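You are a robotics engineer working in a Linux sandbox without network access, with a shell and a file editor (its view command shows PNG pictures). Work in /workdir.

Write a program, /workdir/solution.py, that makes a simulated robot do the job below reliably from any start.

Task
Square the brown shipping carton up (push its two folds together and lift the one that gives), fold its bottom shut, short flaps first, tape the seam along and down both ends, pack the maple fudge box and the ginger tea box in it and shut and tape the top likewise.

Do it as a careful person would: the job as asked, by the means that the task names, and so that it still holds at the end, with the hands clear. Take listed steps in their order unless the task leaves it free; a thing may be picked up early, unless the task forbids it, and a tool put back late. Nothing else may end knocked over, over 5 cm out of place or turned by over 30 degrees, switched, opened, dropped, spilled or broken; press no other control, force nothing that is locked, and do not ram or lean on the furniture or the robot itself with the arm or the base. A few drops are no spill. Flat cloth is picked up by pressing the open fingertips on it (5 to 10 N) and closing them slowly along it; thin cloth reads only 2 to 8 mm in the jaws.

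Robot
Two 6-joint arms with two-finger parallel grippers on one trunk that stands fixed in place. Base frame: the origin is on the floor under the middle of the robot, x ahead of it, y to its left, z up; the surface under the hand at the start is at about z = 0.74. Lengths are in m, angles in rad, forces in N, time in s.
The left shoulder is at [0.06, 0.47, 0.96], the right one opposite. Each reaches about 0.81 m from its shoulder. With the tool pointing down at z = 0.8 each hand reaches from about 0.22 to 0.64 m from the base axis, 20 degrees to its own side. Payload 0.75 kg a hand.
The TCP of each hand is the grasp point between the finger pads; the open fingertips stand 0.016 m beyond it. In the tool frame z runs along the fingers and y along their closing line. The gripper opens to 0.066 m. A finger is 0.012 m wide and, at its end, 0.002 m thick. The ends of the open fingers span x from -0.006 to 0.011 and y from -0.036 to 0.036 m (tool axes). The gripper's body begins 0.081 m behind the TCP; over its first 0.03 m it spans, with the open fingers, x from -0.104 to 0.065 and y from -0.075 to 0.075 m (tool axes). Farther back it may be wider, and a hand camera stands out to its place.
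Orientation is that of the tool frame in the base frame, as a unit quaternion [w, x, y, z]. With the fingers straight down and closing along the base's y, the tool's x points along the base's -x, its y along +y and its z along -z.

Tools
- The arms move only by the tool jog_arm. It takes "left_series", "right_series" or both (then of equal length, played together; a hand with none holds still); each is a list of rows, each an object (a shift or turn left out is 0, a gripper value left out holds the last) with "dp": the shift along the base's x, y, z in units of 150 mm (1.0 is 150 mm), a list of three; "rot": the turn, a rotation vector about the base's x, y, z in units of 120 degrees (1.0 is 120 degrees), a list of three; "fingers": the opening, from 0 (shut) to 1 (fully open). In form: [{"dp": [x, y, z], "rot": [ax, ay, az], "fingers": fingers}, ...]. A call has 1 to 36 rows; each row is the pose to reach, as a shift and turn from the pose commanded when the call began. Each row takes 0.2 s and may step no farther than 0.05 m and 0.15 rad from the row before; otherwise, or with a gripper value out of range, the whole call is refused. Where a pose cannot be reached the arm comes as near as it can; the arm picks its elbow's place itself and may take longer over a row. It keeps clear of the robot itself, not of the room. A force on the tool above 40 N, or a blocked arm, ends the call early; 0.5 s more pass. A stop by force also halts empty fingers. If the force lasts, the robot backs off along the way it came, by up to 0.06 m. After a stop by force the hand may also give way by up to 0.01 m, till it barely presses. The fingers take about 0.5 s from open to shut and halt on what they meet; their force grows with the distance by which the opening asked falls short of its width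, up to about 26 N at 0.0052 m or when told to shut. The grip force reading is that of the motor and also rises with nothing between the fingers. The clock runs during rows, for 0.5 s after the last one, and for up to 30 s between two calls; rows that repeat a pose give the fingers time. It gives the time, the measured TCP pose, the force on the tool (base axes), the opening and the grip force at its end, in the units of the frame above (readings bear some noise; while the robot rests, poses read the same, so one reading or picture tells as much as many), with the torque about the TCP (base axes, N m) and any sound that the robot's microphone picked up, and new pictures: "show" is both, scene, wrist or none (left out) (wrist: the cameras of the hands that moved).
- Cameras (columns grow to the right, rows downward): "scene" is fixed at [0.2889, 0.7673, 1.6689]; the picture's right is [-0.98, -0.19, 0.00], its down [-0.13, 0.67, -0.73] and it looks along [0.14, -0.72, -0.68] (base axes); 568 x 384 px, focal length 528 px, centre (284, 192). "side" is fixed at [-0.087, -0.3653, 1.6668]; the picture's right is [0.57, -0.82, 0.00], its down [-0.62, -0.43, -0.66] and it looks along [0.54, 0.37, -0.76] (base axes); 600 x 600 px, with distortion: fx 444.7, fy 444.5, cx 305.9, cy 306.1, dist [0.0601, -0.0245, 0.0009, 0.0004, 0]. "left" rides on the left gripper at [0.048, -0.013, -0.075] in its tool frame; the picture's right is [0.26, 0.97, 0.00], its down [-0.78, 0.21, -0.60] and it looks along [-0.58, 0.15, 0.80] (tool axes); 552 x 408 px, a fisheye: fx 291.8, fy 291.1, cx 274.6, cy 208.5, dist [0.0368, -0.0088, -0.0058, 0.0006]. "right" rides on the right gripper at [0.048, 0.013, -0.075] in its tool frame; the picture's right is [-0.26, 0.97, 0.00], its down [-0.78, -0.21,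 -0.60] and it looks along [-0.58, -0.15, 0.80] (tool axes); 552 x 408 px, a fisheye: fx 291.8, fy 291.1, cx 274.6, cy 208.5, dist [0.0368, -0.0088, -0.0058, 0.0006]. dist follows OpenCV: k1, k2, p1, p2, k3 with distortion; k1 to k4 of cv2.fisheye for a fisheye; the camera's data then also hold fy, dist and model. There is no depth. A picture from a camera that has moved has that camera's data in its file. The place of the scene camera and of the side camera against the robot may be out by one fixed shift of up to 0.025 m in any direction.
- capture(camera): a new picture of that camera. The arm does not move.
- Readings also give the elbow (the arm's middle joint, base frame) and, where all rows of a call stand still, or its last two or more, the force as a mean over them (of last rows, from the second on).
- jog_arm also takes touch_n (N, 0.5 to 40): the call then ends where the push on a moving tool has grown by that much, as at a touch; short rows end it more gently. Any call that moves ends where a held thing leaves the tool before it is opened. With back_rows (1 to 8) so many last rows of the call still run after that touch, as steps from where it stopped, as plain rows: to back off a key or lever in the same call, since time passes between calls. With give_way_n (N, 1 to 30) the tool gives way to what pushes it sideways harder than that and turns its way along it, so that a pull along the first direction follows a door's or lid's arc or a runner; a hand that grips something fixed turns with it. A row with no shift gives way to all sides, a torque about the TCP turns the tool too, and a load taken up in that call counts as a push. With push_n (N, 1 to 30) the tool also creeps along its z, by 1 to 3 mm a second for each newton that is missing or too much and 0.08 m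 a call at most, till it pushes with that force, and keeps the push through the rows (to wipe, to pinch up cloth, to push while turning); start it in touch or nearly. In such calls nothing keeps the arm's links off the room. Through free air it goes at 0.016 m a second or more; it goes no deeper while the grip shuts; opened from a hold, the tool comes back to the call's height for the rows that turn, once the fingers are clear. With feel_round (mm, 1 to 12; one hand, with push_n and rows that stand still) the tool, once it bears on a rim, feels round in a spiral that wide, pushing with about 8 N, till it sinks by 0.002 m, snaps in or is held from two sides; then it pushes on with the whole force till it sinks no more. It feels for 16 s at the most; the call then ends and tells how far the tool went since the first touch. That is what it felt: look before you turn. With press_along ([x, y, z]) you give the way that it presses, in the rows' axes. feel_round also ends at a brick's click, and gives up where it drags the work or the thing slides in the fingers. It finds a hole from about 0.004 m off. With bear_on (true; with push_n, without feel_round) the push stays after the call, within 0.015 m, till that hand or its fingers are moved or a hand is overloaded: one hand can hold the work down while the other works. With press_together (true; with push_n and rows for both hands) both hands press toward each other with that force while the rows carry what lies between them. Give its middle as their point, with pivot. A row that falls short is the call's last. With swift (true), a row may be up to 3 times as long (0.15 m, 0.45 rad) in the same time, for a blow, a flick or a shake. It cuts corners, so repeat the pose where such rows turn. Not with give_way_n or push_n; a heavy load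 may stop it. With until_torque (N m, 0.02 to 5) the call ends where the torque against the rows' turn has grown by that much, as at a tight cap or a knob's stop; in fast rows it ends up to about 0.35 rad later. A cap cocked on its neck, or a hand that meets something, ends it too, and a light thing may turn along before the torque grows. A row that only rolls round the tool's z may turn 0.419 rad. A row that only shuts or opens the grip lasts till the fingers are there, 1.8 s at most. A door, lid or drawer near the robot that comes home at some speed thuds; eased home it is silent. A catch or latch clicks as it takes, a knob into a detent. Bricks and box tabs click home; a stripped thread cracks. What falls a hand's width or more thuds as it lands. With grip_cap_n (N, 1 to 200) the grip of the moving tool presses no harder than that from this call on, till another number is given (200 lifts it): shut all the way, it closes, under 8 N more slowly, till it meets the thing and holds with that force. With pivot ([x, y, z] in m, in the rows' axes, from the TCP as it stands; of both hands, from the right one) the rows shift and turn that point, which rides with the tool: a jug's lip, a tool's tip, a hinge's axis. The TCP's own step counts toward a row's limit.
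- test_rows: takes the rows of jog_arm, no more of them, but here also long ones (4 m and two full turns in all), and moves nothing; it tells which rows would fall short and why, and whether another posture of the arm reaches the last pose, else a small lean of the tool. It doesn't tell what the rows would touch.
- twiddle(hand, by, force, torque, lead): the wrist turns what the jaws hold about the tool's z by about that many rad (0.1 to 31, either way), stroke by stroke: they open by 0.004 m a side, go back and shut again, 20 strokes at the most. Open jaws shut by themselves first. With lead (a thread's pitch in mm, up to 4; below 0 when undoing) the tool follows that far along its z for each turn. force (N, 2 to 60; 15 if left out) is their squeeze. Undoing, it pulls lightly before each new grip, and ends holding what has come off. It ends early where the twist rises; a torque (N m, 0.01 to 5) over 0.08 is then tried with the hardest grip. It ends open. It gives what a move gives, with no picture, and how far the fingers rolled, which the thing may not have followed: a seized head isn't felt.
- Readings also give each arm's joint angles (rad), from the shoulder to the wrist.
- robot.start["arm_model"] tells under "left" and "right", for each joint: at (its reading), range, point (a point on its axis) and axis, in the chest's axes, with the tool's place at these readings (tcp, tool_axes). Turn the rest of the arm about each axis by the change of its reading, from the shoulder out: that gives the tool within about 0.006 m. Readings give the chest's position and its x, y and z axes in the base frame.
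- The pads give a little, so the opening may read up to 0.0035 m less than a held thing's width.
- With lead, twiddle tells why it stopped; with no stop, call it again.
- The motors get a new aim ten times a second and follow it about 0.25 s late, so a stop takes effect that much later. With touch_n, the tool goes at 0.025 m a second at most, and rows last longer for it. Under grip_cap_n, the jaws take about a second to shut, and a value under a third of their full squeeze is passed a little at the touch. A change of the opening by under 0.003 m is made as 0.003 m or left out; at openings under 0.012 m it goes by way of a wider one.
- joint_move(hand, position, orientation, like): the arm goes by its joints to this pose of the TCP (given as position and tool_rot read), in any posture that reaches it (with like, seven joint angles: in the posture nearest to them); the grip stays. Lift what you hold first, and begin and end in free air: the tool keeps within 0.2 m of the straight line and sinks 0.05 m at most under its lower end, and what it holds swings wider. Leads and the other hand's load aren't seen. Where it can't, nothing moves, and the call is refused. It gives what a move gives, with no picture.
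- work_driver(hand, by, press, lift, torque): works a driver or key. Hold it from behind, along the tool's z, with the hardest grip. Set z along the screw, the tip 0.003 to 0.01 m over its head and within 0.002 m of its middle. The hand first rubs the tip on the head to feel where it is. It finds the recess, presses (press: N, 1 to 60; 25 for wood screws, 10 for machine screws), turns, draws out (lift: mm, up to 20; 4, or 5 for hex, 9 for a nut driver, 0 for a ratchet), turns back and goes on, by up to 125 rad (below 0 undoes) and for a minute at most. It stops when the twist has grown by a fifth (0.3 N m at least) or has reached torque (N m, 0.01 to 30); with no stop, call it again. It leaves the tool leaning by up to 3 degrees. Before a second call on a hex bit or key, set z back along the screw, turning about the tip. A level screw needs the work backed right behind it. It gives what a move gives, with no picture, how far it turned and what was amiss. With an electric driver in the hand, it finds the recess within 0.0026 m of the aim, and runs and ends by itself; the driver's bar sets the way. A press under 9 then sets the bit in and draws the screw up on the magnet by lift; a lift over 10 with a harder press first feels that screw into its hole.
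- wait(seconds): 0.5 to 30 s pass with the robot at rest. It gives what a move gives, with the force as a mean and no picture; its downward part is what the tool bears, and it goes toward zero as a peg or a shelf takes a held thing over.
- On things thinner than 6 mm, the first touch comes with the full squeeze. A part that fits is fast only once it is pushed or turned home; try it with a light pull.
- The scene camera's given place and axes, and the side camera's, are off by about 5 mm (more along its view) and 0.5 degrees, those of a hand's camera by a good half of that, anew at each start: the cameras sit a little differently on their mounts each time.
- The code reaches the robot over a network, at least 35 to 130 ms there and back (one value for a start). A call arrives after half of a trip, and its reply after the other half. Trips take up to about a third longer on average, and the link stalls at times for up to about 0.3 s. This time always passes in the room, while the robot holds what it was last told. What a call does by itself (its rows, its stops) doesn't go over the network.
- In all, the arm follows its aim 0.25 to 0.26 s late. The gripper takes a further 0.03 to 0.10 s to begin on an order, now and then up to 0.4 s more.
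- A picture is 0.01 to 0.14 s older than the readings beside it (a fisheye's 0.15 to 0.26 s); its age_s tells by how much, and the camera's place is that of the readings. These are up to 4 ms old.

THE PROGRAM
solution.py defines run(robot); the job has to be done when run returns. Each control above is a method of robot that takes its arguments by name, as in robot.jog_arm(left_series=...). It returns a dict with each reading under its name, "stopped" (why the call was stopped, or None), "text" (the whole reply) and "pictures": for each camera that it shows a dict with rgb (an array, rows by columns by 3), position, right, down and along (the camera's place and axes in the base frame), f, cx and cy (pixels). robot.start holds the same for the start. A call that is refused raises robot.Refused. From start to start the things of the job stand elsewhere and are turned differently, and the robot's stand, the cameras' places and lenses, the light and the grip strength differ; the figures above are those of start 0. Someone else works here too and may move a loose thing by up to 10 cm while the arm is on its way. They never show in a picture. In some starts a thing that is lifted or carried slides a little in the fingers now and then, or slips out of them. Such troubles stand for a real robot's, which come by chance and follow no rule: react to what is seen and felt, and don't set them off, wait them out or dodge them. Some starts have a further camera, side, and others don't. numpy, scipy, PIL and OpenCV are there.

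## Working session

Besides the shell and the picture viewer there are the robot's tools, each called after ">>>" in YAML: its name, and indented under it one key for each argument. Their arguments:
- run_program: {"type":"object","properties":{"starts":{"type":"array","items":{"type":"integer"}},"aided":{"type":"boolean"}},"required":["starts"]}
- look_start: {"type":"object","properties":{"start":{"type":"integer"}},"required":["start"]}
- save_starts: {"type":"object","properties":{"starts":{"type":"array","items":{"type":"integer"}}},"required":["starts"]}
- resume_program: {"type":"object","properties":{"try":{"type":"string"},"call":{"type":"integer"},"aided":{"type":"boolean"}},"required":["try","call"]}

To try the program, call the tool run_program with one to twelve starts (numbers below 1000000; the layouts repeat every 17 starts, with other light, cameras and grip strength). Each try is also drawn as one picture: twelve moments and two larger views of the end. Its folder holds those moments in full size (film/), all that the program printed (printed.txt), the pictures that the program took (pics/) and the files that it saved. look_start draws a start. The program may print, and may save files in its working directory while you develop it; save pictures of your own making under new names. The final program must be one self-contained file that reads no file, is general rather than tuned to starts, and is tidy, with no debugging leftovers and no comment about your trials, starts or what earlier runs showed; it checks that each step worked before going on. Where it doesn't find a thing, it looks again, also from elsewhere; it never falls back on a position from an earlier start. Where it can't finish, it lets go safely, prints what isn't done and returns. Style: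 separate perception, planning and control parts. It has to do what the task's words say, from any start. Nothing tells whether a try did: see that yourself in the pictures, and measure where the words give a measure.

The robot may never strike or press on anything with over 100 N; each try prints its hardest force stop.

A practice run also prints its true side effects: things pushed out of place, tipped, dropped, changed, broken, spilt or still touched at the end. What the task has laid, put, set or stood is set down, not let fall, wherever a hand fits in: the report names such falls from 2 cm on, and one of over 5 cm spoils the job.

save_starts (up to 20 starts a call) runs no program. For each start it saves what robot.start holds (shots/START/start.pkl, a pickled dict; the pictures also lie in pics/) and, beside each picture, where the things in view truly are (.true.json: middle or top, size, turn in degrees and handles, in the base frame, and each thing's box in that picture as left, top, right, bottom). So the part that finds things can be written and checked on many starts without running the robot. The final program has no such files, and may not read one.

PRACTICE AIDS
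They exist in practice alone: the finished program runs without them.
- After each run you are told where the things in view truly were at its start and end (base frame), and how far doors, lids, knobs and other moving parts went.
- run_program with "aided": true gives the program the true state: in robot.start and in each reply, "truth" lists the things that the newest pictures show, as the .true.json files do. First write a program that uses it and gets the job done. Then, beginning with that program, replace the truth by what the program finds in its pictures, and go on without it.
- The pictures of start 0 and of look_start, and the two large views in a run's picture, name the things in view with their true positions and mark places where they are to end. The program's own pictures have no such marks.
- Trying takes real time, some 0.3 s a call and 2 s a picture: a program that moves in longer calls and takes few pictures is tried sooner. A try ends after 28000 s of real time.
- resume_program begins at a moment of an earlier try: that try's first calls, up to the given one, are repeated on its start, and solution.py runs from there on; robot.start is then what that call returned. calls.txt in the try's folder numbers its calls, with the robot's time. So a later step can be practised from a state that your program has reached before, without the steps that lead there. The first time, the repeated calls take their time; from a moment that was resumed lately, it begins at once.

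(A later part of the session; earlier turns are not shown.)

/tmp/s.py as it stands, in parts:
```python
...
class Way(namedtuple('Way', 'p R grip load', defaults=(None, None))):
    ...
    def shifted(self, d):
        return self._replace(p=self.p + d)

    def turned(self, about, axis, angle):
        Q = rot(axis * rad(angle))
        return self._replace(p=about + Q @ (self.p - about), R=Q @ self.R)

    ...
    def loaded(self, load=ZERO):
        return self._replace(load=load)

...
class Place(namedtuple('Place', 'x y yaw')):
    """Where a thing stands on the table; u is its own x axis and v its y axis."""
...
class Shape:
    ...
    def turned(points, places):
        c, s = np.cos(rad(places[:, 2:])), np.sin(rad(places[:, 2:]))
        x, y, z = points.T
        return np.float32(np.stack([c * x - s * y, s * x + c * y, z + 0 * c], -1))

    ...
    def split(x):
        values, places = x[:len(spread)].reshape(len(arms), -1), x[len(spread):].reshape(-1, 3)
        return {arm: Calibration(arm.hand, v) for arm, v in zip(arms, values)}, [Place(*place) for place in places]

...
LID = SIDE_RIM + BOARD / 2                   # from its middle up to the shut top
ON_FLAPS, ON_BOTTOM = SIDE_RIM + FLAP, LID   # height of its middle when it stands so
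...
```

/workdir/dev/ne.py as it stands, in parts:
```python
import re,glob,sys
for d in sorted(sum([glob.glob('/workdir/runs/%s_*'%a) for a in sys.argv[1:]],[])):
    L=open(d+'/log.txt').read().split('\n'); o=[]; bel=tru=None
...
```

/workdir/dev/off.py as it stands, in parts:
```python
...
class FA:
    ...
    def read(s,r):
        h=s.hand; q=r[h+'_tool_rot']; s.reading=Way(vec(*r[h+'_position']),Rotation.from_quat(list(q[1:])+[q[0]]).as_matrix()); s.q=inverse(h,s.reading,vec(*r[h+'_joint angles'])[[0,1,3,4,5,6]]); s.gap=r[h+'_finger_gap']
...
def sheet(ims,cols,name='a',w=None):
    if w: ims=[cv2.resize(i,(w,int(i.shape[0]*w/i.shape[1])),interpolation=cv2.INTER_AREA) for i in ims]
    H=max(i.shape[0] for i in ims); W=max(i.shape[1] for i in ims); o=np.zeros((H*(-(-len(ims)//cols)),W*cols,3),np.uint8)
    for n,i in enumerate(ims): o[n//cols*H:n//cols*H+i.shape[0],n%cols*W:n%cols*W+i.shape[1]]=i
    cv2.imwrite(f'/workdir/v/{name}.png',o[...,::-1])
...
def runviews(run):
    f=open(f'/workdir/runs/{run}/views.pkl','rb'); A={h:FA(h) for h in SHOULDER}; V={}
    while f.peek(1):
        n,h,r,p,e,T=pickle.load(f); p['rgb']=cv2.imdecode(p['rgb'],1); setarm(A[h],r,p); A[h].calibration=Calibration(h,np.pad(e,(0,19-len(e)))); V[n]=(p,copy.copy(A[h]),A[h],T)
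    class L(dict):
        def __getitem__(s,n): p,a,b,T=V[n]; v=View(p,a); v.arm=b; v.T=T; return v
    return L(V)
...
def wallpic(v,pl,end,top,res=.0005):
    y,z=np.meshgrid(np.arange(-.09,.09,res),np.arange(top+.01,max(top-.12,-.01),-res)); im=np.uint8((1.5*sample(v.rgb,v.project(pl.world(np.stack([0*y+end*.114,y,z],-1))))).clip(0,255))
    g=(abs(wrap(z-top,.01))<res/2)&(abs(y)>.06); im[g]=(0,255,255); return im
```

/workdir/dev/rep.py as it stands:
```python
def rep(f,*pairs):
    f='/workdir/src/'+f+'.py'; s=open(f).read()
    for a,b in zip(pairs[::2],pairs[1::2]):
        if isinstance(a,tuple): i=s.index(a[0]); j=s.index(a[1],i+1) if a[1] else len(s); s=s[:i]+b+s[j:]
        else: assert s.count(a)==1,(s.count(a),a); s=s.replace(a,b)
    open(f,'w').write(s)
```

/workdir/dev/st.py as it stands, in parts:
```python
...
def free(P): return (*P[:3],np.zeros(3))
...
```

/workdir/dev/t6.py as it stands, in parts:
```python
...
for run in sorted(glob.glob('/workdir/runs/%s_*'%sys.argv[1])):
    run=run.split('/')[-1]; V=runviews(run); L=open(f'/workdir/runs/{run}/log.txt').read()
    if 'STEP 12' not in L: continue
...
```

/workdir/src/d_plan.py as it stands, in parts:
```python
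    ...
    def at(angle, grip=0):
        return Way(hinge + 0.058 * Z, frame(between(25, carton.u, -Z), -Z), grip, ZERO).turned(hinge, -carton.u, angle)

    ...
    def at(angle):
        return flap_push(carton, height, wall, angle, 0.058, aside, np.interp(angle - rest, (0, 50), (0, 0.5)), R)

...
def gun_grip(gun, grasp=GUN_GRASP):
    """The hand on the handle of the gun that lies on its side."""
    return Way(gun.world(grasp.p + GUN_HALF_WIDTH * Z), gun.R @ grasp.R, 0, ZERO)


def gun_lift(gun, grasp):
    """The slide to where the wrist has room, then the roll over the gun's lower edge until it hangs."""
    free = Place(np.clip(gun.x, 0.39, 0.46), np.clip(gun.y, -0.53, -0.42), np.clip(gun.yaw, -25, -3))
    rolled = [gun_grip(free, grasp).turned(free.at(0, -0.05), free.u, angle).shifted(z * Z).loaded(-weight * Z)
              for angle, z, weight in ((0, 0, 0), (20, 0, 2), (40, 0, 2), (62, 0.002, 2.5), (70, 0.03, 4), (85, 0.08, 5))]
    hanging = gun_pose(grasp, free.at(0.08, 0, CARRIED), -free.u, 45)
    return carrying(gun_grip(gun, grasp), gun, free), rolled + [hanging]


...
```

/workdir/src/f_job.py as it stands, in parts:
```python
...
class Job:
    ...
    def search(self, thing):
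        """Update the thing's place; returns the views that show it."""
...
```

```bash
cd /workdir/dev; cat > p.py <<'EOF'
from rep import rep
rep('d_plan',
("    rolled = [gun_grip(free, grasp)","    hanging = "),
"""    stages = (0, 0, 0), (20, 0, 2), (40, 0, 2), (62, 0.002, 2.5), (70, 0.03, 4), (85, 0.08, 5)
    rolled = [gun_grip(free, grasp).turned(free.at(0, -0.05), free.u, angle).shifted(z * Z).loaded(-weight * Z)
              for angle, z, weight in stages]
""")
EOF
PYTHONPATH=. python3 p.py; python3 lint.py; cat > t5.py <<'EOF'
exec(open('off.py').read())
ims=[]
for run in sorted(glob.glob('/workdir/runs/%s_*'%sys.argv[1])):
    run=run.split('/')[-1]; V=runviews(run); L=open(f'/workdir/runs/{run}/log.txt').read().split('\n'); H=ON_FLAPS
    for l in L:
        if 'STEP 8' in l: H=ON_BOTTOM
        m=re.search(r'meas \((-?\d+),(-?\d+)\) (\S+)',l)
        if m: x,y,a=map(float,m.groups()); pl=Place(x/1e3,y/1e3,a)
        m=re.search(r'tail (\d+) (-?1)',l)
        if m:
            c,e=map(int,m.groups()); im=wallpic(V[c-(e<0)],pl,e,H+LID,.001); cv2.putText(im,run[9:]+(' near' if e<0 else ' far')+(' b' if H>.1 else ' t'),(5,15),0,.45,(255,255,255),1); ims.append(im)
sheet(ims,8)
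EOF
python3 t5.py 075
```

```text
lines 2161 long []
unused ['_', '__init__', 'run']
undefined set()
```

View /workdir/v/a.png

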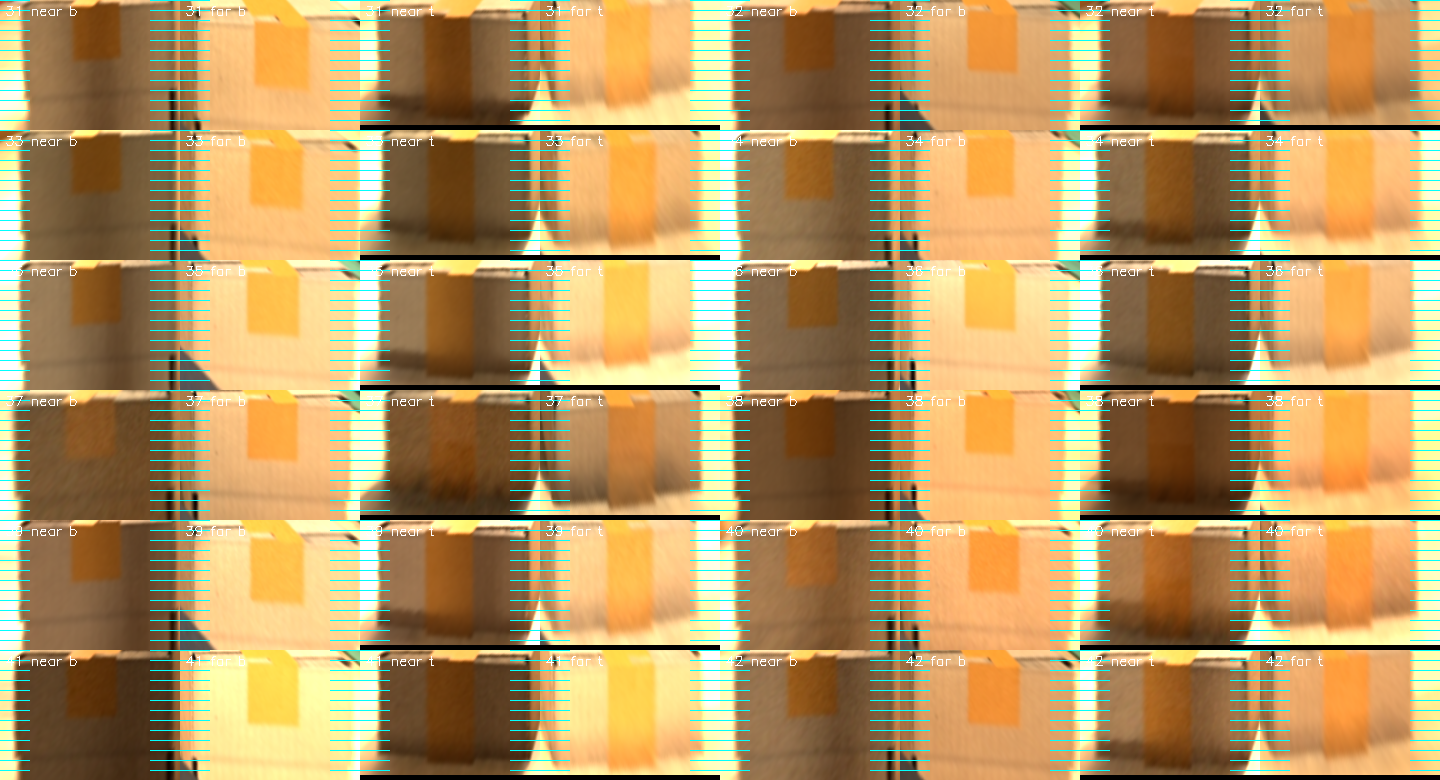

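```bash
cd /workdir; cat src/[a-f]_*.py > solution.py; python3 -m py_compile solution.py && cp -r src src_076 && cp solution.py src_076/solution_076.txt; grep -n -i -E "open\(|pickle|start [0-9]|debug|trial|earlier" solution.py
```

```text
(no output)
```

>>> run_program:
  starts: [43,44,45,46,47,48,49,50,51,52,53,54]
  aided: false

```text
start 43: the program ran to its end; ended at 1059 s after 573 calls; force stops 0; side effects: none; picture: runs/076_start43/film.png
truly, at the start (base frame, m): brown shipping carton middle [0.344, -0.11, 0.742], turned -79.0 degrees; maple fudge box middle [0.436, 0.23, 0.78], turned -80.0 degrees; brown shipping carton inside top [0.301, -0.119, 0.818], turned -79.0 degrees; ginger tea box middle [0.32, 0.21, 0.779], turned -80.0 degrees; brown shipping carton front bottom flap middle [0.257, -0.128, 0.742], turned to 0.0 degrees (shut 90.0, open 0.0); brown shipping carton left bottom flap middle [0.254, -0.092, 0.748], turned to 0.0 degrees (shut 90.0, open 0.0); brown shipping carton left wall middle [0.337, -0.076, 0.748], turned to 2.0 degrees (shut 90.0, open 0.0); brown shipping carton back wall middle [0.374, -0.257, 0.751], turned to 178.0 degrees (shut 90.0, open 0.0); brown shipping carton back bottom flap middle [0.287, -0.275, 0.751], turned to 0.0 degrees (shut 90.0, open 0.0); brown shipping carton right bottom flap middle [0.297, -0.308, 0.744], turned to -0.0 degrees (shut 90.0, open 0.0); brown shipping carton right wall middle [0.381, -0.292, 0.744], turned to 2.0 degrees (shut 90.0, open 0.0); brown shipping carton left top flap middle [0.421, -0.059, 0.748], turned to 0.0 degrees (shut 90.0, open 0.0); brown shipping carton front top flap middle [0.431, -0.093, 0.742], turned to 0.0 degrees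 (shut 90.0, open 0.0); brown shipping carton back top flap middle [0.461, -0.24, 0.751], turned to 0.0 degrees (shut 90.0, open 0.0); brown shipping carton right top flap middle [0.464, -0.275, 0.744], turned to -0.0 degrees (shut 90.0, open 0.0); treat tray middle [0.375, 0.219, 0.745], turned -80.0 degrees
truly, at the end (base frame, m): brown shipping carton middle [0.43, -0.151, 0.792], turned 175.0 degrees; maple fudge box middle [0.44, -0.043, 0.783], turned -3.0 degrees; brown shipping carton inside top [0.438, -0.074, 0.748], turned 175.0 degrees; ginger tea box middle [0.433, -0.108, 0.782], turned -7.0 degrees; red tape gun middle [0.402, -0.439, 0.769], turned -7.0 degrees; treat tray middle [0.385, 0.221, 0.745], turned -79.0 degrees; brown shipping carton back top flap middle [0.44, -0.036, 0.843], turned to 90.3 degrees (shut 90.0, open 0.0); brown shipping carton back wall middle [0.444, 0.003, 0.792], turned to 90.5 degrees (shut 90.0, open 0.0); brown shipping carton right top flap middle [0.364, -0.067, 0.839], turned to 90.0 degrees (shut 90.0, open 0.0); brown shipping carton front top flap middle [0.434, -0.113, 0.843], turned to 90.2 degrees (shut 90.0, open 0.0); brown shipping carton right wall middle [0.326, -0.063, 0.792], turned to 89.5 degrees (shut 90.0, open 0.0); brown shipping carton left top flap middle [0.511, -0.081, 0.839], turned to 90.0 degrees (shut 90.0, open 0.0); brown shipping carton back bottom flap middle [0.44, -0.036, 0.742], turned to 90.0 degrees (shut 90.0, open 0.0)
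truly, parts that move: brown shipping carton front bottom flap turns from 90 (shut) to 0 (open) degrees: 0 at the start, 0 to 90.3 on the way, 90 at the end; brown shipping carton left bottom flap turns from 90 (shut) to 0 (open) degrees: 0 at the start, 0 to 100.8 on the way, 89.7 at the end; brown shipping carton left wall turns from 90 (shut) to 0 (open) degrees: 2 at the start, 2 to 135 on the way, 89.5 at the end; brown shipping carton back wall turns from 90 (shut) to 0 (open) degrees: 178 at the start, 45 to 178 on the way, 90.5 at the end; brown shipping carton back bottom flap turns from 90 (shut) to 0 (open) degrees: 0 at the start, -5.8 to 90.3 on the way, 90 at the end; brown shipping carton right bottom flap turns from 90 (shut) to 0 (open) degrees: -0 at the start, -0 to 96.3 on the way, 89.7 at the end; brown shipping carton right wall turns from 90 (shut) to 0 (open) degrees: 2 at the start, 2 to 135 on the way, 89.5 at the end; brown shipping carton left top flap turns from 90 (shut) to 0 (open) degrees: 0 at the start, -0.7 to 91.9 on the way, 90 at the end
Setback while trying to square the carton up: a move ended early (stopped in row 29 (right hand): the arm was blocked; the commanded pose is now the measured one)
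The carton is packed and taped.

start 44: the program ran to its end; ended at 1088 s after 577 calls; force stops 0; side effects: parcel tray was pushed out of place; picture: runs/076_start44/film.png
truly, at the start (base frame, m): maple fudge box middle [0.549, 0.086, 0.78], turned -76.0 degrees; brown shipping carton inside top [0.389, -0.209, 0.818], turned -114.0 degrees; ginger tea box middle [0.435, 0.058, 0.779], turned -76.0 degrees; brown shipping carton back top flap middle [0.452, -0.399, 0.751], turned to 0.0 degrees (shut 90.0, open 0.0); brown shipping carton back wall middle [0.37, -0.364, 0.751], turned to 178.0 degrees (shut 90.0, open 0.0); brown shipping carton right top flap middle [0.434, -0.43, 0.744], turned to -0.0 degrees (shut 90.0, open 0.0); brown shipping carton right wall middle [0.356, -0.396, 0.744], turned to 2.0 degrees (shut 90.0, open 0.0); brown shipping carton front top flap middle [0.511, -0.262, 0.742], turned to 0.0 degrees (shut 90.0, open 0.0); brown shipping carton back bottom flap middle [0.289, -0.328, 0.751], turned to 0.0 degrees (shut 90.0, open 0.0); brown shipping carton left top flap middle [0.522, -0.228, 0.748], turned to 0.0 degrees (shut 90.0, open 0.0); brown shipping carton left wall middle [0.444, -0.194, 0.748], turned to 2.0 degrees (shut 90.0, open 0.0); brown shipping carton right bottom flap middle [0.278, -0.362, 0.744], turned to -0.0 degrees (shut 90.0, open 0.0); red tape gun middle [0.434, -0.577, 0.769], turned 4.0 degrees; brown shipping carton front bottom flap middle [0.349, -0.191, 0.742], turned to 0.0 degrees (shut 90.0, open 0.0); brown shipping carton left bottom flap middle [0.366, -0.16, 0.748], turned to 0.0 degrees (shut 90.0, open 0.0); carton leaflet middle [0.744, -0.366, 0.873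], turned -92.0 degrees
truly, at the end (base frame, m): brown shipping carton middle [0.33, -0.1, 0.742], turned 11.0 degrees; maple fudge box middle [0.52, 0.37, 0.78], turned -78.0 degrees; brown shipping carton inside top [0.339, -0.144, 0.818], turned 11.0 degrees; ginger tea box middle [0.406, 0.346, 0.779], turned -78.0 degrees; brown shipping carton back top flap middle [0.32, -0.012, 0.895], turned to 1.2 degrees (shut 90.0, open 0.0); brown shipping carton back wall middle [0.336, -0.099, 0.895], turned to 92.5 degrees (shut 90.0, open 0.0); brown shipping carton back bottom flap middle [0.346, -0.149, 0.857], turned to 90.3 degrees (shut 90.0, open 0.0); brown shipping carton right bottom flap middle [0.414, -0.132, 0.82], turned to 90.0 degrees (shut 90.0, open 0.0); brown shipping carton right top flap middle [0.429, 0.005, 0.818], turned to -2.3 degrees (shut 90.0, open 0.0); brown shipping carton left bottom flap middle [0.27, -0.159, 0.817], turned to 90.0 degrees (shut 90.0, open 0.0); brown shipping carton right wall middle [0.443, -0.079, 0.819], turned to 87.5 degrees (shut 90.0, open 0.0); brown shipping carton front bottom flap middle [0.34, -0.15, 0.78], turned to 90.3 degrees (shut 90.0, open 0.0); brown shipping carton left wall middle [0.223, -0.121, 0.819], turned to 87.5 degrees (shut 90.0, open 0.0); treat tray middle [0.459, 0.357, 0.745], turned -78.0 degrees
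truly, parts that move: brown shipping carton back top flap turns from 90 (shut) to 0 (open) degrees: 0 at the start, -7.1 to 4.3 on the way, 1.2 at the end; brown shipping carton back wall turns from 90 (shut) to 0 (open) degrees: 178 at the start, 45 to 178 on the way, 92.5 at the end; brown shipping carton right top flap turns from 90 (shut) to 0 (open) degrees: -0 at the start, -2.3 to -0 on the way, -2.3 at the end; brown shipping carton right wall turns from 90 (shut) to 0 (open) degrees: 2 at the start, 2 to 135 on the way, 87.5 at the end; brown shipping carton front top flap turns from 90 (shut) to 0 (open) degrees: 0 at the start, 0 to 9.3 on the way, 1.8 at the end; brown shipping carton back bottom flap turns from 90 (shut) to 0 (open) degrees: 0 at the start, -6.3 to 90.3 on the way, 90.3 at the end; brown shipping carton left top flap turns from 90 (shut) to 0 (open) degrees: 0 at the start, 0 to 1.4 on the way, 1.4 at the end; brown shipping carton left wall turns from 90 (shut) to 0 (open) degrees: 2 at the start, 2 to 135 on the way, 87.5 at the end
Setback while trying to tape the bottom: a move ended early (stopped in row 18 (right hand): the held thing left the tool; the commanded pose is now the measured one)
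Setback while trying to turn the carton over: the carton is not seen as it should be
Setback while trying to turn the carton over: the carton is not seen as it should be
Setback while trying to turn the carton over: the carton is not seen as it should be
Setback while trying to turn the carton over: the carton is not seen as it should be
Setback while trying to turn the carton over: the carton is not seen as it should be
Setback while trying to turn the carton over: the carton is not seen as it should be
Not done: turn the carton over, pack the maple fudge box, pack the ginger tea box, fold the top shut, tape the top, put the tray back, put the tape gun back

start 45: the program ran to its end; ended at 1028 s after 554 calls; force stops 0; side effects: none; picture: runs/076_start45/film.png
truly, at the start (base frame, m): maple fudge box middle [0.488, 0.198, 0.78], turned 36.0 degrees; brown shipping carton inside top [0.383, -0.168, 0.818], turned -79.0 degrees; ginger tea box middle [0.558, 0.104, 0.779], turned 36.0 degrees; brown shipping carton back wall middle [0.454, -0.307, 0.751], turned to 178.0 degrees (shut 90.0, open 0.0); brown shipping carton back bottom flap middle [0.367, -0.323, 0.751], turned to 0.0 degrees (shut 90.0, open 0.0); brown shipping carton back top flap middle [0.542, -0.29, 0.751], turned to 0.0 degrees (shut 90.0, open 0.0); brown shipping carton front bottom flap middle [0.339, -0.176, 0.742], turned to 0.0 degrees (shut 90.0, open 0.0); brown shipping carton left bottom flap middle [0.336, -0.141, 0.748], turned to 0.0 degrees (shut 90.0, open 0.0); brown shipping carton left wall middle [0.42, -0.125, 0.748], turned to 2.0 degrees (shut 90.0, open 0.0); brown shipping carton front top flap middle [0.514, -0.143, 0.742], turned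 to 0.0 degrees (shut 90.0, open 0.0); brown shipping carton left top flap middle [0.503, -0.109, 0.748], turned to 0.0 degrees (shut 90.0, open 0.0); red tape gun middle [0.444, -0.579, 0.769], turned 9.0 degrees; carton leaflet middle [0.774, -0.287, 0.873], turned -92.0 degrees
truly, at the end (base frame, m): brown shipping carton middle [0.426, -0.218, 0.792], turned 174.0 degrees; maple fudge box middle [0.434, -0.105, 0.783], turned -4.0 degrees; brown shipping carton inside top [0.433, -0.141, 0.748], turned 174.0 degrees; ginger tea box middle [0.428, -0.172, 0.782], turned -9.0 degrees; red tape gun middle [0.436, -0.573, 0.769], turned 10.0 degrees; treat tray middle [0.53, 0.162, 0.745], turned 37.0 degrees; brown shipping carton back top flap middle [0.43, -0.102, 0.843], turned to 90.3 degrees (shut 90.0, open 0.0); brown shipping carton back wall middle [0.434, -0.064, 0.792], turned to 92.6 degrees (shut 90.0, open 0.0); brown shipping carton right top flap middle [0.357, -0.132, 0.839], turned to 90.0 degrees (shut 90.0, open 0.0); brown shipping carton left top flap middle [0.503, -0.15, 0.839], turned to 90.0 degrees (shut 90.0, open 0.0); brown shipping carton back bottom flap middle [0.43, -0.102, 0.742], turned to 90.0 degrees (shut 90.0, open 0.0); brown shipping carton front top flap middle [0.429, -0.18, 0.843], turned to 90.2 degrees (shut 90.0, open 0.0); brown shipping carton right wall middle [0.319, -0.13, 0.792], turned to 87.4 degrees (shut 90.0, open 0.0); brown shipping carton left wall middle [0.541, -0.152, 0.792], turned to 87.4 degrees (shut 90.0, open 0.0)
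truly, parts that move: brown shipping carton back wall turns from 90 (shut) to 0 (open) degrees: 178 at the start, 45 to 178 on the way, 92.6 at the end; brown shipping carton back bottom flap turns from 90 (shut) to 0 (open) degrees: 0 at the start, -4.3 to 90.3 on the way, 90 at the end; brown shipping carton back top flap turns from 90 (shut) to 0 (open) degrees: 0 at the start, -5.6 to 90.3 on the way, 90.3 at the end; brown shipping carton front bottom flap turns from 90 (shut) to 0 (open) degrees: 0 at the start, 0 to 90.3 on the way, 90 at the end; brown shipping carton left bottom flap turns from 90 (shut) to 0 (open) degrees: 0 at the start, 0 to 102.4 on the way, 89.7 at the end; brown shipping carton left wall turns from 90 (shut) to 0 (open) degrees: 2 at the start, 2 to 135 on the way, 87.4 at the end; brown shipping carton front top flap turns from 90 (shut) to 0 (open) degrees: 0 at the start, -0.3 to 90.3 on the way, 90.2 at the end; brown shipping carton left top flap turns from 90 (shut) to 0 (open) degrees: 0 at the start, 0 to 91.2 on the way, 90 at the end
The carton is packed and taped.

start 46: the program ran to its end; ended at 1045 s after 549 calls; force stops 0; side effects: none; picture: runs/076_start46/film.png
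truly, at the start (base frame, m): brown shipping carton middle [0.316, -0.072, 0.742], turned -73.0 degrees; maple fudge box middle [0.459, 0.309, 0.78], turned 21.0 degrees; brown shipping carton inside top [0.273, -0.086, 0.818], turned -73.0 degrees; ginger tea box middle [0.501, 0.199, 0.779], turned 21.0 degrees; brown shipping carton left wall middle [0.305, -0.039, 0.748], turned to 2.0 degrees (shut 90.0, open 0.0); brown shipping carton left top flap middle [0.386, -0.014, 0.748], turned to 0.0 degrees (shut 90.0, open 0.0); brown shipping carton front top flap middle [0.401, -0.046, 0.742], turned to 0.0 degrees (shut 90.0, open 0.0); brown shipping carton left bottom flap middle [0.224, -0.064, 0.748], turned to 0.0 degrees (shut 90.0, open 0.0); brown shipping carton front bottom flap middle [0.231, -0.099, 0.742], turned to 0.0 degrees (shut 90.0, open 0.0); brown shipping carton back wall middle [0.361, -0.215, 0.751], turned to 178.0 degrees (shut 90.0, open 0.0); brown shipping carton back top flap middle [0.445, -0.189, 0.751], turned to 0.0 degrees (shut 90.0, open 0.0); brown shipping carton back bottom flap middle [0.276, -0.242, 0.751], turned to 0.0 degrees (shut 90.0, open 0.0); brown shipping carton right wall middle [0.371, -0.249, 0.744], turned to 2.0 degrees (shut 90.0, open 0.0); brown shipping carton right top flap middle [0.452, -0.224, 0.744], turned to -0.0 degrees (shut 90.0, open 0.0); brown shipping carton right bottom flap middle [0.29, -0.274, 0.744], turned to -0.0 degrees (shut 90.0, open 0.0); carton leaflet middle [0.692, -0.205, 0.873], turned -88.0 degrees
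truly, at the end (base frame, m): brown shipping carton middle [0.424, -0.152, 0.792], turned 173.0 degrees; brown shipping carton inside top [0.434, -0.076, 0.748], turned 173.0 degrees; ginger tea box middle [0.424, -0.106, 0.782], turned -7.0 degrees; red tape gun middle [0.385, -0.434, 0.769], turned 20.0 degrees; treat tray middle [0.485, 0.261, 0.745], turned 21.0 degrees; brown shipping carton back top flap middle [0.433, -0.037, 0.843], turned to 90.3 degrees (shut 90.0, open 0.0); brown shipping carton back wall middle [0.437, 0.001, 0.792], turned to 92.4 degrees (shut 90.0, open 0.0); brown shipping carton front top flap middle [0.429, -0.114, 0.843], turned to 90.2 degrees (shut 90.0, open 0.0); brown shipping carton right top flap middle [0.358, -0.065, 0.839], turned to 90.0 degrees (shut 90.0, open 0.0); brown shipping carton left top flap middle [0.504, -0.086, 0.839], turned to 90.0 degrees (shut 90.0, open 0.0); brown shipping carton right wall middle [0.32, -0.061, 0.792], turned to 87.6 degrees (shut 90.0, open 0.0); brown shipping carton back bottom flap middle [0.433, -0.037, 0.742], turned to 90.0 degrees (shut 90.0, open 0.0)
truly, parts that move: brown shipping carton left wall turns from 90 (shut) to 0 (open) degrees: 2 at the start, 2 to 135 on the way, 87.6 at the end; brown shipping carton left top flap turns from 90 (shut) to 0 (open) degrees: 0 at the start, 0 to 94 on the way, 90 at the end; brown shipping carton front top flap turns from 90 (shut) to 0 (open) degrees: 0 at the start, -1.5 to 90.3 on the way, 90.2 at the end; brown shipping carton left bottom flap turns from 90 (shut) to 0 (open) degrees: 0 at the start, 0 to 98.4 on the way, 89.7 at the end; brown shipping carton front bottom flap turns from 90 (shut) to 0 (open) degrees: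 0 at the start, 0 to 90.3 on the way, 90 at the end; brown shipping carton back wall turns from 90 (shut) to 0 (open) degrees: 178 at the start, 45 to 178 on the way, 92.4 at the end; brown shipping carton back top flap turns from 90 (shut) to 0 (open) degrees: 0 at the start, -1.3 to 90.3 on the way, 90.3 at the end; brown shipping carton back bottom flap turns from 90 (shut) to 0 (open) degrees: 0 at the start, -5.4 to 90.3 on the way, 90 at the end
Setback while trying to pack the maple fudge box: a move ended early (stopped in row 5 (left hand): the held thing left the tool; the commanded pose is now the measured one)
The carton is packed and taped.

start 47: the program ran to its end; ended at 1112 s after 583 calls; force stops 0; side effects: none; picture: runs/076_start47/film.png
truly, at the start (base frame, m): brown shipping carton middle [0.425, -0.12, 0.742], turned -59.0 degrees; maple fudge box middle [0.535, 0.144, 0.78], turned -147.0 degrees; brown shipping carton inside top [0.386, -0.143, 0.818], turned -59.0 degrees; ginger tea box middle [0.471, 0.242, 0.779], turned -147.0 degrees; brown shipping carton left bottom flap middle [0.334, -0.134, 0.748], turned to 0.0 degrees (shut 90.0, open 0.0); brown shipping carton front bottom flap middle [0.348, -0.166, 0.742], turned to 0.0 degrees (shut 90.0, open 0.0); brown shipping carton left wall middle [0.407, -0.09, 0.748], turned to 2.0 degrees (shut 90.0, open 0.0); brown shipping carton left top flap middle [0.48, -0.047, 0.748], turned to 0.0 degrees (shut 90.0, open 0.0); treat tray middle [0.501, 0.196, 0.745], turned -147.0 degrees; brown shipping carton back bottom flap middle [0.425, -0.295, 0.751], turned to 0.0 degrees (shut 90.0, open 0.0); brown shipping carton front top flap middle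 [0.501, -0.075, 0.742], turned to 0.0 degrees (shut 90.0, open 0.0); brown shipping carton back wall middle [0.502, -0.249, 0.751], turned to 178.0 degrees (shut 90.0, open 0.0); brown shipping carton back top flap middle [0.578, -0.203, 0.751], turned to 0.0 degrees (shut 90.0, open 0.0)
truly, at the end (base frame, m): brown shipping carton middle [0.427, -0.15, 0.792], turned 174.0 degrees; maple fudge box middle [0.437, -0.036, 0.783], turned 175.0 degrees; brown shipping carton inside top [0.435, -0.073, 0.748], turned 174.0 degrees; ginger tea box middle [0.424, -0.102, 0.782], turned 174.0 degrees; red tape gun middle [0.475, -0.554, 0.769], turned -15.0 degrees; treat tray middle [0.505, 0.21, 0.745], turned -146.0 degrees; brown shipping carton back top flap middle [0.433, -0.034, 0.843], turned to 90.3 degrees (shut 90.0, open 0.0); brown shipping carton back wall middle [0.437, 0.004, 0.792], turned to 92.3 degrees (shut 90.0, open 0.0); brown shipping carton right top flap middle [0.359, -0.064, 0.839], turned to 90.0 degrees (shut 90.0, open 0.0); brown shipping carton left top flap middle [0.505, -0.082, 0.839], turned to 90.0 degrees (shut 90.0, open 0.0); brown shipping carton front top flap middle [0.431, -0.112, 0.843], turned to 90.2 degrees (shut 90.0, open 0.0); brown shipping carton back bottom flap middle [0.433, -0.034, 0.742], turned to 90.0 degrees (shut 90.0, open 0.0); brown shipping carton right wall middle [0.321, -0.061, 0.792], turned to 87.7 degrees (shut 90.0, open 0.0); brown shipping carton left wall middle [0.543, -0.085, 0.792], turned to 87.7 degrees (shut 90.0, open 0.0); brown shipping carton left bottom flap middle [0.505, -0.082, 0.745], turned to 89.7 degrees (shut 90.0, open 0.0)
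truly, parts that move: brown shipping carton left bottom flap turns from 90 (shut) to 0 (open) degrees: 0 at the start, 0 to 102.4 on the way, 89.7 at the end; brown shipping carton front bottom flap turns from 90 (shut) to 0 (open) degrees: 0 at the start, -0.2 to 90.3 on the way, 90 at the end; brown shipping carton left wall turns from 90 (shut) to 0 (open) degrees: 2 at the start, 2 to 135 on the way, 87.7 at the end; brown shipping carton left top flap turns from 90 (shut) to 0 (open) degrees: 0 at the start, 0 to 92.8 on the way, 90 at the end; brown shipping carton back bottom flap turns from 90 (shut) to 0 (open) degrees: 0 at the start, -5.6 to 90.3 on the way, 90 at the end; brown shipping carton front top flap turns from 90 (shut) to 0 (open) degrees: 0 at the start, -0.1 to 90.3 on the way, 90.2 at the end; brown shipping carton back wall turns from 90 (shut) to 0 (open) degrees: 178 at the start, 45 to 178 on the way, 92.3 at the end; brown shipping carton back top flap turns from 90 (shut) to 0 (open) degrees: 0 at the start, -2.4 to 90.3 on the way, 90.3 at the end
Setback while trying to tape the top: the tape gun has slid in the fingers
The carton is packed and taped.

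start 48: the program ran to its end; ended at 1119 s after 578 calls; force stops 0; side effects: none; picture: runs/076_start48/film.png
truly, at the start (base frame, m): brown shipping carton middle [0.47, -0.025, 0.742], turned -90.0 degrees; maple fudge box middle [0.441, 0.257, 0.78], turned 108.0 degrees; brown shipping carton inside top [0.425, -0.025, 0.818], turned -90.0 degrees; ginger tea box middle [0.552, 0.293, 0.779], turned 108.0 degrees; brown shipping carton back bottom flap middle [0.381, -0.175, 0.751], turned to 0.0 degrees (shut 90.0, open 0.0); brown shipping carton front bottom flap middle [0.381, -0.025, 0.742], turned to 0.0 degrees (shut 90.0, open 0.0); treat tray middle [0.5, 0.276, 0.745], turned 108.0 degrees; brown shipping carton left bottom flap middle [0.385, 0.01, 0.748], turned to 0.0 degrees (shut 90.0, open 0.0); brown shipping carton back wall middle [0.47, -0.175, 0.751], turned to 178.0 degrees (shut 90.0, open 0.0); brown shipping carton left wall middle [0.47, 0.01, 0.748], turned to 2.0 degrees (shut 90.0, open 0.0); brown shipping carton back top flap middle [0.559, -0.175, 0.751], turned to 0.0 degrees (shut 90.0, open 0.0); brown shipping carton left top flap middle [0.555, 0.01, 0.748], turned to 0.0 degrees (shut 90.0, open 0.0); brown shipping carton front top flap middle [0.559, -0.025, 0.742], turned to 0.0 degrees (shut 90.0, open 0.0)
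truly, at the end (base frame, m): brown shipping carton middle [0.429, -0.146, 0.792], turned 175.0 degrees; maple fudge box middle [0.432, -0.034, 0.783], turned 178.0 degrees; brown shipping carton inside top [0.436, -0.07, 0.748], turned 175.0 degrees; ginger tea box middle [0.429, -0.1, 0.782], turned 175.0 degrees; red tape gun middle [0.495, -0.419, 0.769], turned 1.0 degrees; treat tray middle [0.505, 0.289, 0.745], turned 109.0 degrees; brown shipping carton front top flap middle [0.432, -0.108, 0.843], turned to 90.2 degrees (shut 90.0, open 0.0); brown shipping carton back top flap middle [0.433, -0.031, 0.843], turned to 90.3 degrees (shut 90.0, open 0.0); brown shipping carton back wall middle [0.436, 0.007, 0.792], turned to 92.4 degrees (shut 90.0, open 0.0); brown shipping carton left top flap middle [0.506, -0.077, 0.839], turned to 90.0 degrees (shut 90.0, open 0.0); brown shipping carton right top flap middle [0.359, -0.062, 0.839], turned to 90.0 degrees (shut 90.0, open 0.0)
truly, parts that move: brown shipping carton back bottom flap turns from 90 (shut) to 0 (open) degrees: 0 at the start, -6.3 to 90.3 on the way, 90 at the end; brown shipping carton front bottom flap turns from 90 (shut) to 0 (open) degrees: 0 at the start, -0.1 to 90.3 on the way, 90 at the end; brown shipping carton left bottom flap turns from 90 (shut) to 0 (open) degrees: 0 at the start, 0 to 98.2 on the way, 89.7 at the end; brown shipping carton back wall turns from 90 (shut) to 0 (open) degrees: 178 at the start, 45 to 178 on the way, 92.4 at the end; brown shipping carton left wall turns from 90 (shut) to 0 (open) degrees: 2 at the start, 2 to 135 on the way, 87.6 at the end; brown shipping carton back top flap turns from 90 (shut) to 0 (open) degrees: 0 at the start, -5.4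 to 90.3 on the way, 90.3 at the end; brown shipping carton left top flap turns from 90 (shut) to 0 (open) degrees: 0 at the start, 0 to 92 on the way, 90 at the end; brown shipping carton front top flap turns from 90 (shut) to 0 (open) degrees: 0 at the start, -1.1 to 90.3 on the way, 90.2 at the end
Setback while trying to tape the top: the tape gun has slid in the fingers
The carton is packed and taped.

start 49: the program ran to its end; ended at 990 s after 525 calls; force stops 0; side effects: none; picture: runs/076_start49/film.png
truly, at the start (base frame, m): brown shipping carton middle [0.356, -0.096, 0.742], turned -87.0 degrees; maple fudge box middle [0.416, 0.182, 0.78], turned 87.0 degrees; brown shipping carton inside top [0.311, -0.099, 0.818], turned -87.0 degrees; ginger tea box middle [0.533, 0.176, 0.779], turned 87.0 degrees; brown shipping carton left wall middle [0.354, -0.061, 0.748], turned to 2.0 degrees (shut 90.0, open 0.0); brown shipping carton back bottom flap middle [0.274, -0.25, 0.751], turned to 0.0 degrees (shut 90.0, open 0.0); brown shipping carton back wall middle [0.363, -0.246, 0.751], turned to 178.0 degrees (shut 90.0, open 0.0); treat tray middle [0.478, 0.179, 0.745], turned 87.0 degrees; brown shipping carton left bottom flap middle [0.269, -0.065, 0.748], turned to 0.0 degrees (shut 90.0, open 0.0); brown shipping carton front bottom flap middle [0.267, -0.101, 0.742], turned to 0.0 degrees (shut 90.0, open 0.0); brown shipping carton left top flap middle [0.439, -0.057, 0.748], turned to 0.0 degrees (shut 90.0, open 0.0); brown shipping carton right bottom flap middle [0.28, -0.285, 0.744], turned to -0.0 degrees (shut 90.0, open 0.0); brown shipping carton right wall middle [0.365, -0.281, 0.744], turned to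 2.0 degrees (shut 90.0, open 0.0); brown shipping carton back top flap middle [0.452, -0.242, 0.751], turned to 0.0 degrees (shut 90.0, open 0.0); brown shipping carton front top flap middle [0.444, -0.092, 0.742], turned to 0.0 degrees (shut 90.0, open 0.0); brown shipping carton right top flap middle [0.449, -0.277, 0.744], turned to -0.0 degrees (shut 90.0, open 0.0)
truly, at the end (base frame, m): brown shipping carton middle [0.436, -0.143, 0.792], turned 176.0 degrees; maple fudge box middle [0.436, -0.035, 0.783], turned 178.0 degrees; brown shipping carton inside top [0.442, -0.067, 0.748], turned 176.0 degrees; ginger tea box middle [0.439, -0.099, 0.782], turned 175.0 degrees; red tape gun middle [0.426, -0.549, 0.769], turned 4.0 degrees; treat tray middle [0.48, 0.184, 0.745], turned 88.0 degrees; brown shipping carton back top flap middle [0.438, -0.028, 0.843], turned to 90.3 degrees (shut 90.0, open 0.0); brown shipping carton back wall middle [0.441, 0.01, 0.792], turned to 92.4 degrees (shut 90.0, open 0.0); brown shipping carton right top flap middle [0.365, -0.06, 0.839], turned to 90.0 degrees (shut 90.0, open 0.0); brown shipping carton left top flap middle [0.512, -0.073, 0.839], turned to 90.0 degrees (shut 90.0, open 0.0); brown shipping carton front top flap middle [0.439, -0.105, 0.843], turned to 90.2 degrees (shut 90.0, open 0.0); brown shipping carton right wall middle [0.327, -0.059, 0.792], turned to 87.6 degrees (shut 90.0, open 0.0); brown shipping carton back bottom flap middle [0.438, -0.028, 0.742], turned to 90.0 degrees (shut 90.0, open 0.0); brown shipping carton left wall middle [0.55, -0.074, 0.792], turned to 87.6 degrees (shut 90.0, open 0.0); brown shipping carton left bottom flap middle [0.512, -0.073, 0.745], turned to 89.7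 degrees (shut 90.0, open 0.0); brown shipping carton front bottom flap middle [0.439, -0.105, 0.742], turned to 90.0 degrees (shut 90.0, open 0.0)
truly, parts that move: brown shipping carton left wall turns from 90 (shut) to 0 (open) degrees: 2 at the start, 2 to 135 on the way, 87.6 at the end; brown shipping carton back bottom flap turns from 90 (shut) to 0 (open) degrees: 0 at the start, -5.7 to 90.3 on the way, 90 at the end; brown shipping carton back wall turns from 90 (shut) to 0 (open) degrees: 178 at the start, 45 to 178 on the way, 92.4 at the end; brown shipping carton left bottom flap turns from 90 (shut) to 0 (open) degrees: 0 at the start, 0 to 101.6 on the way, 89.7 at the end; brown shipping carton front bottom flap turns from 90 (shut) to 0 (open) degrees: 0 at the start, 0 to 90.3 on the way, 90 at the end; brown shipping carton left top flap turns from 90 (shut) to 0 (open) degrees: 0 at the start, 0 to 91.9 on the way, 90 at the end; brown shipping carton right bottom flap turns from 90 (shut) to 0 (open) degrees: -0 at the start, -0 to 99.2 on the way, 89.7 at the end; brown shipping carton right wall turns from 90 (shut) to 0 (open) degrees: 2 at the start, 2 to 135 on the way, 87.6 at the end
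The carton is packed and taped.

start 50: the program ran to its end; ended at 1011 s after 530 calls; force stops 0; side effects: none; picture: runs/076_start50/film.png
truly, at the start (base frame, m): brown shipping carton middle [0.444, -0.033, 0.742], turned -85.0 degrees; maple fudge box middle [0.521, 0.215, 0.78], turned 174.0 degrees; brown shipping carton inside top [0.399, -0.036, 0.818], turned -85.0 degrees; ginger tea box middle [0.533, 0.332, 0.779], turned 174.0 degrees; brown shipping carton front bottom flap middle [0.355, -0.04, 0.742], turned to 0.0 degrees (shut 90.0, open 0.0); brown shipping carton left bottom flap middle [0.356, -0.005, 0.748], turned to 0.0 degrees (shut 90.0, open 0.0); brown shipping carton back bottom flap middle [0.368, -0.19, 0.751], turned to 0.0 degrees (shut 90.0, open 0.0); brown shipping carton left wall middle [0.441, 0.002, 0.748], turned to 2.0 degrees (shut 90.0, open 0.0); brown shipping carton back wall middle [0.457, -0.182, 0.751], turned to 178.0 degrees (shut 90.0, open 0.0); brown shipping carton left top flap middle [0.525, 0.01, 0.748], turned to 0.0 degrees (shut 90.0, open 0.0); brown shipping carton front top flap middle [0.532, -0.025, 0.742], turned to 0.0 degrees (shut 90.0, open 0.0); brown shipping carton back top flap middle [0.545, -0.174, 0.751], turned to 0.0 degrees (shut 90.0, open 0.0); brown shipping carton right top flap middle [0.545, -0.21, 0.744], turned to -0.0 degrees (shut 90.0, open 0.0)
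truly, at the end (base frame, m): brown shipping carton middle [0.436, -0.149, 0.792], turned 175.0 degrees; maple fudge box middle [0.436, -0.03, 0.783], turned 177.0 degrees; brown shipping carton inside top [0.443, -0.072, 0.748], turned 175.0 degrees; ginger tea box middle [0.44, -0.099, 0.782], turned 172.0 degrees; red tape gun middle [0.46, -0.44, 0.769], turned -1.0 degrees; treat tray middle [0.527, 0.289, 0.745], turned 176.0 degrees; brown shipping carton back wall middle [0.445, 0.005, 0.792], turned to 91.9 degrees (shut 90.0, open 0.0); brown shipping carton back top flap middle [0.442, -0.033, 0.843], turned to 90.3 degrees (shut 90.0, open 0.0); brown shipping carton front top flap middle [0.44, -0.111, 0.843], turned to 90.2 degrees (shut 90.0, open 0.0); brown shipping carton right top flap middle [0.367, -0.065, 0.839], turned to 90.0 degrees (shut 90.0, open 0.0); brown shipping carton left top flap middle [0.514, -0.08, 0.839], turned to 90.0 degrees (shut 90.0, open 0.0)
truly, parts that move: brown shipping carton front bottom flap turns from 90 (shut) to 0 (open) degrees: 0 at the start, 0 to 90.3 on the way, 90 at the end; brown shipping carton left bottom flap turns from 90 (shut) to 0 (open) degrees: 0 at the start, 0 to 100.4 on the way, 89.7 at the end; brown shipping carton back bottom flap turns from 90 (shut) to 0 (open) degrees: 0 at the start, -5.2 to 90.3 on the way, 90 at the end; brown shipping carton left wall turns from 90 (shut) to 0 (open) degrees: 2 at the start, 2 to 135 on the way, 88.1 at the end; brown shipping carton back wall turns from 90 (shut) to 0 (open) degrees: 178 at the start, 45 to 178 on the way, 91.9 at the end; brown shipping carton left top flap turns from 90 (shut) to 0 (open) degrees: 0 at the start, 0 to 92.1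 on the way, 90 at the end; brown shipping carton front top flap turns from 90 (shut) to 0 (open) degrees: 0 at the start, -0.5 to 90.3 on the way, 90.2 at the end; brown shipping carton back top flap turns from 90 (shut) to 0 (open) degrees: 0 at the start, -2.4 to 90.3 on the way, 90.3 at the end
The carton is packed and taped.

start 51: the program ran to its end; ended at 1080 s after 554 calls; force stops 0; side effects: none; picture: runs/076_start51/film.png
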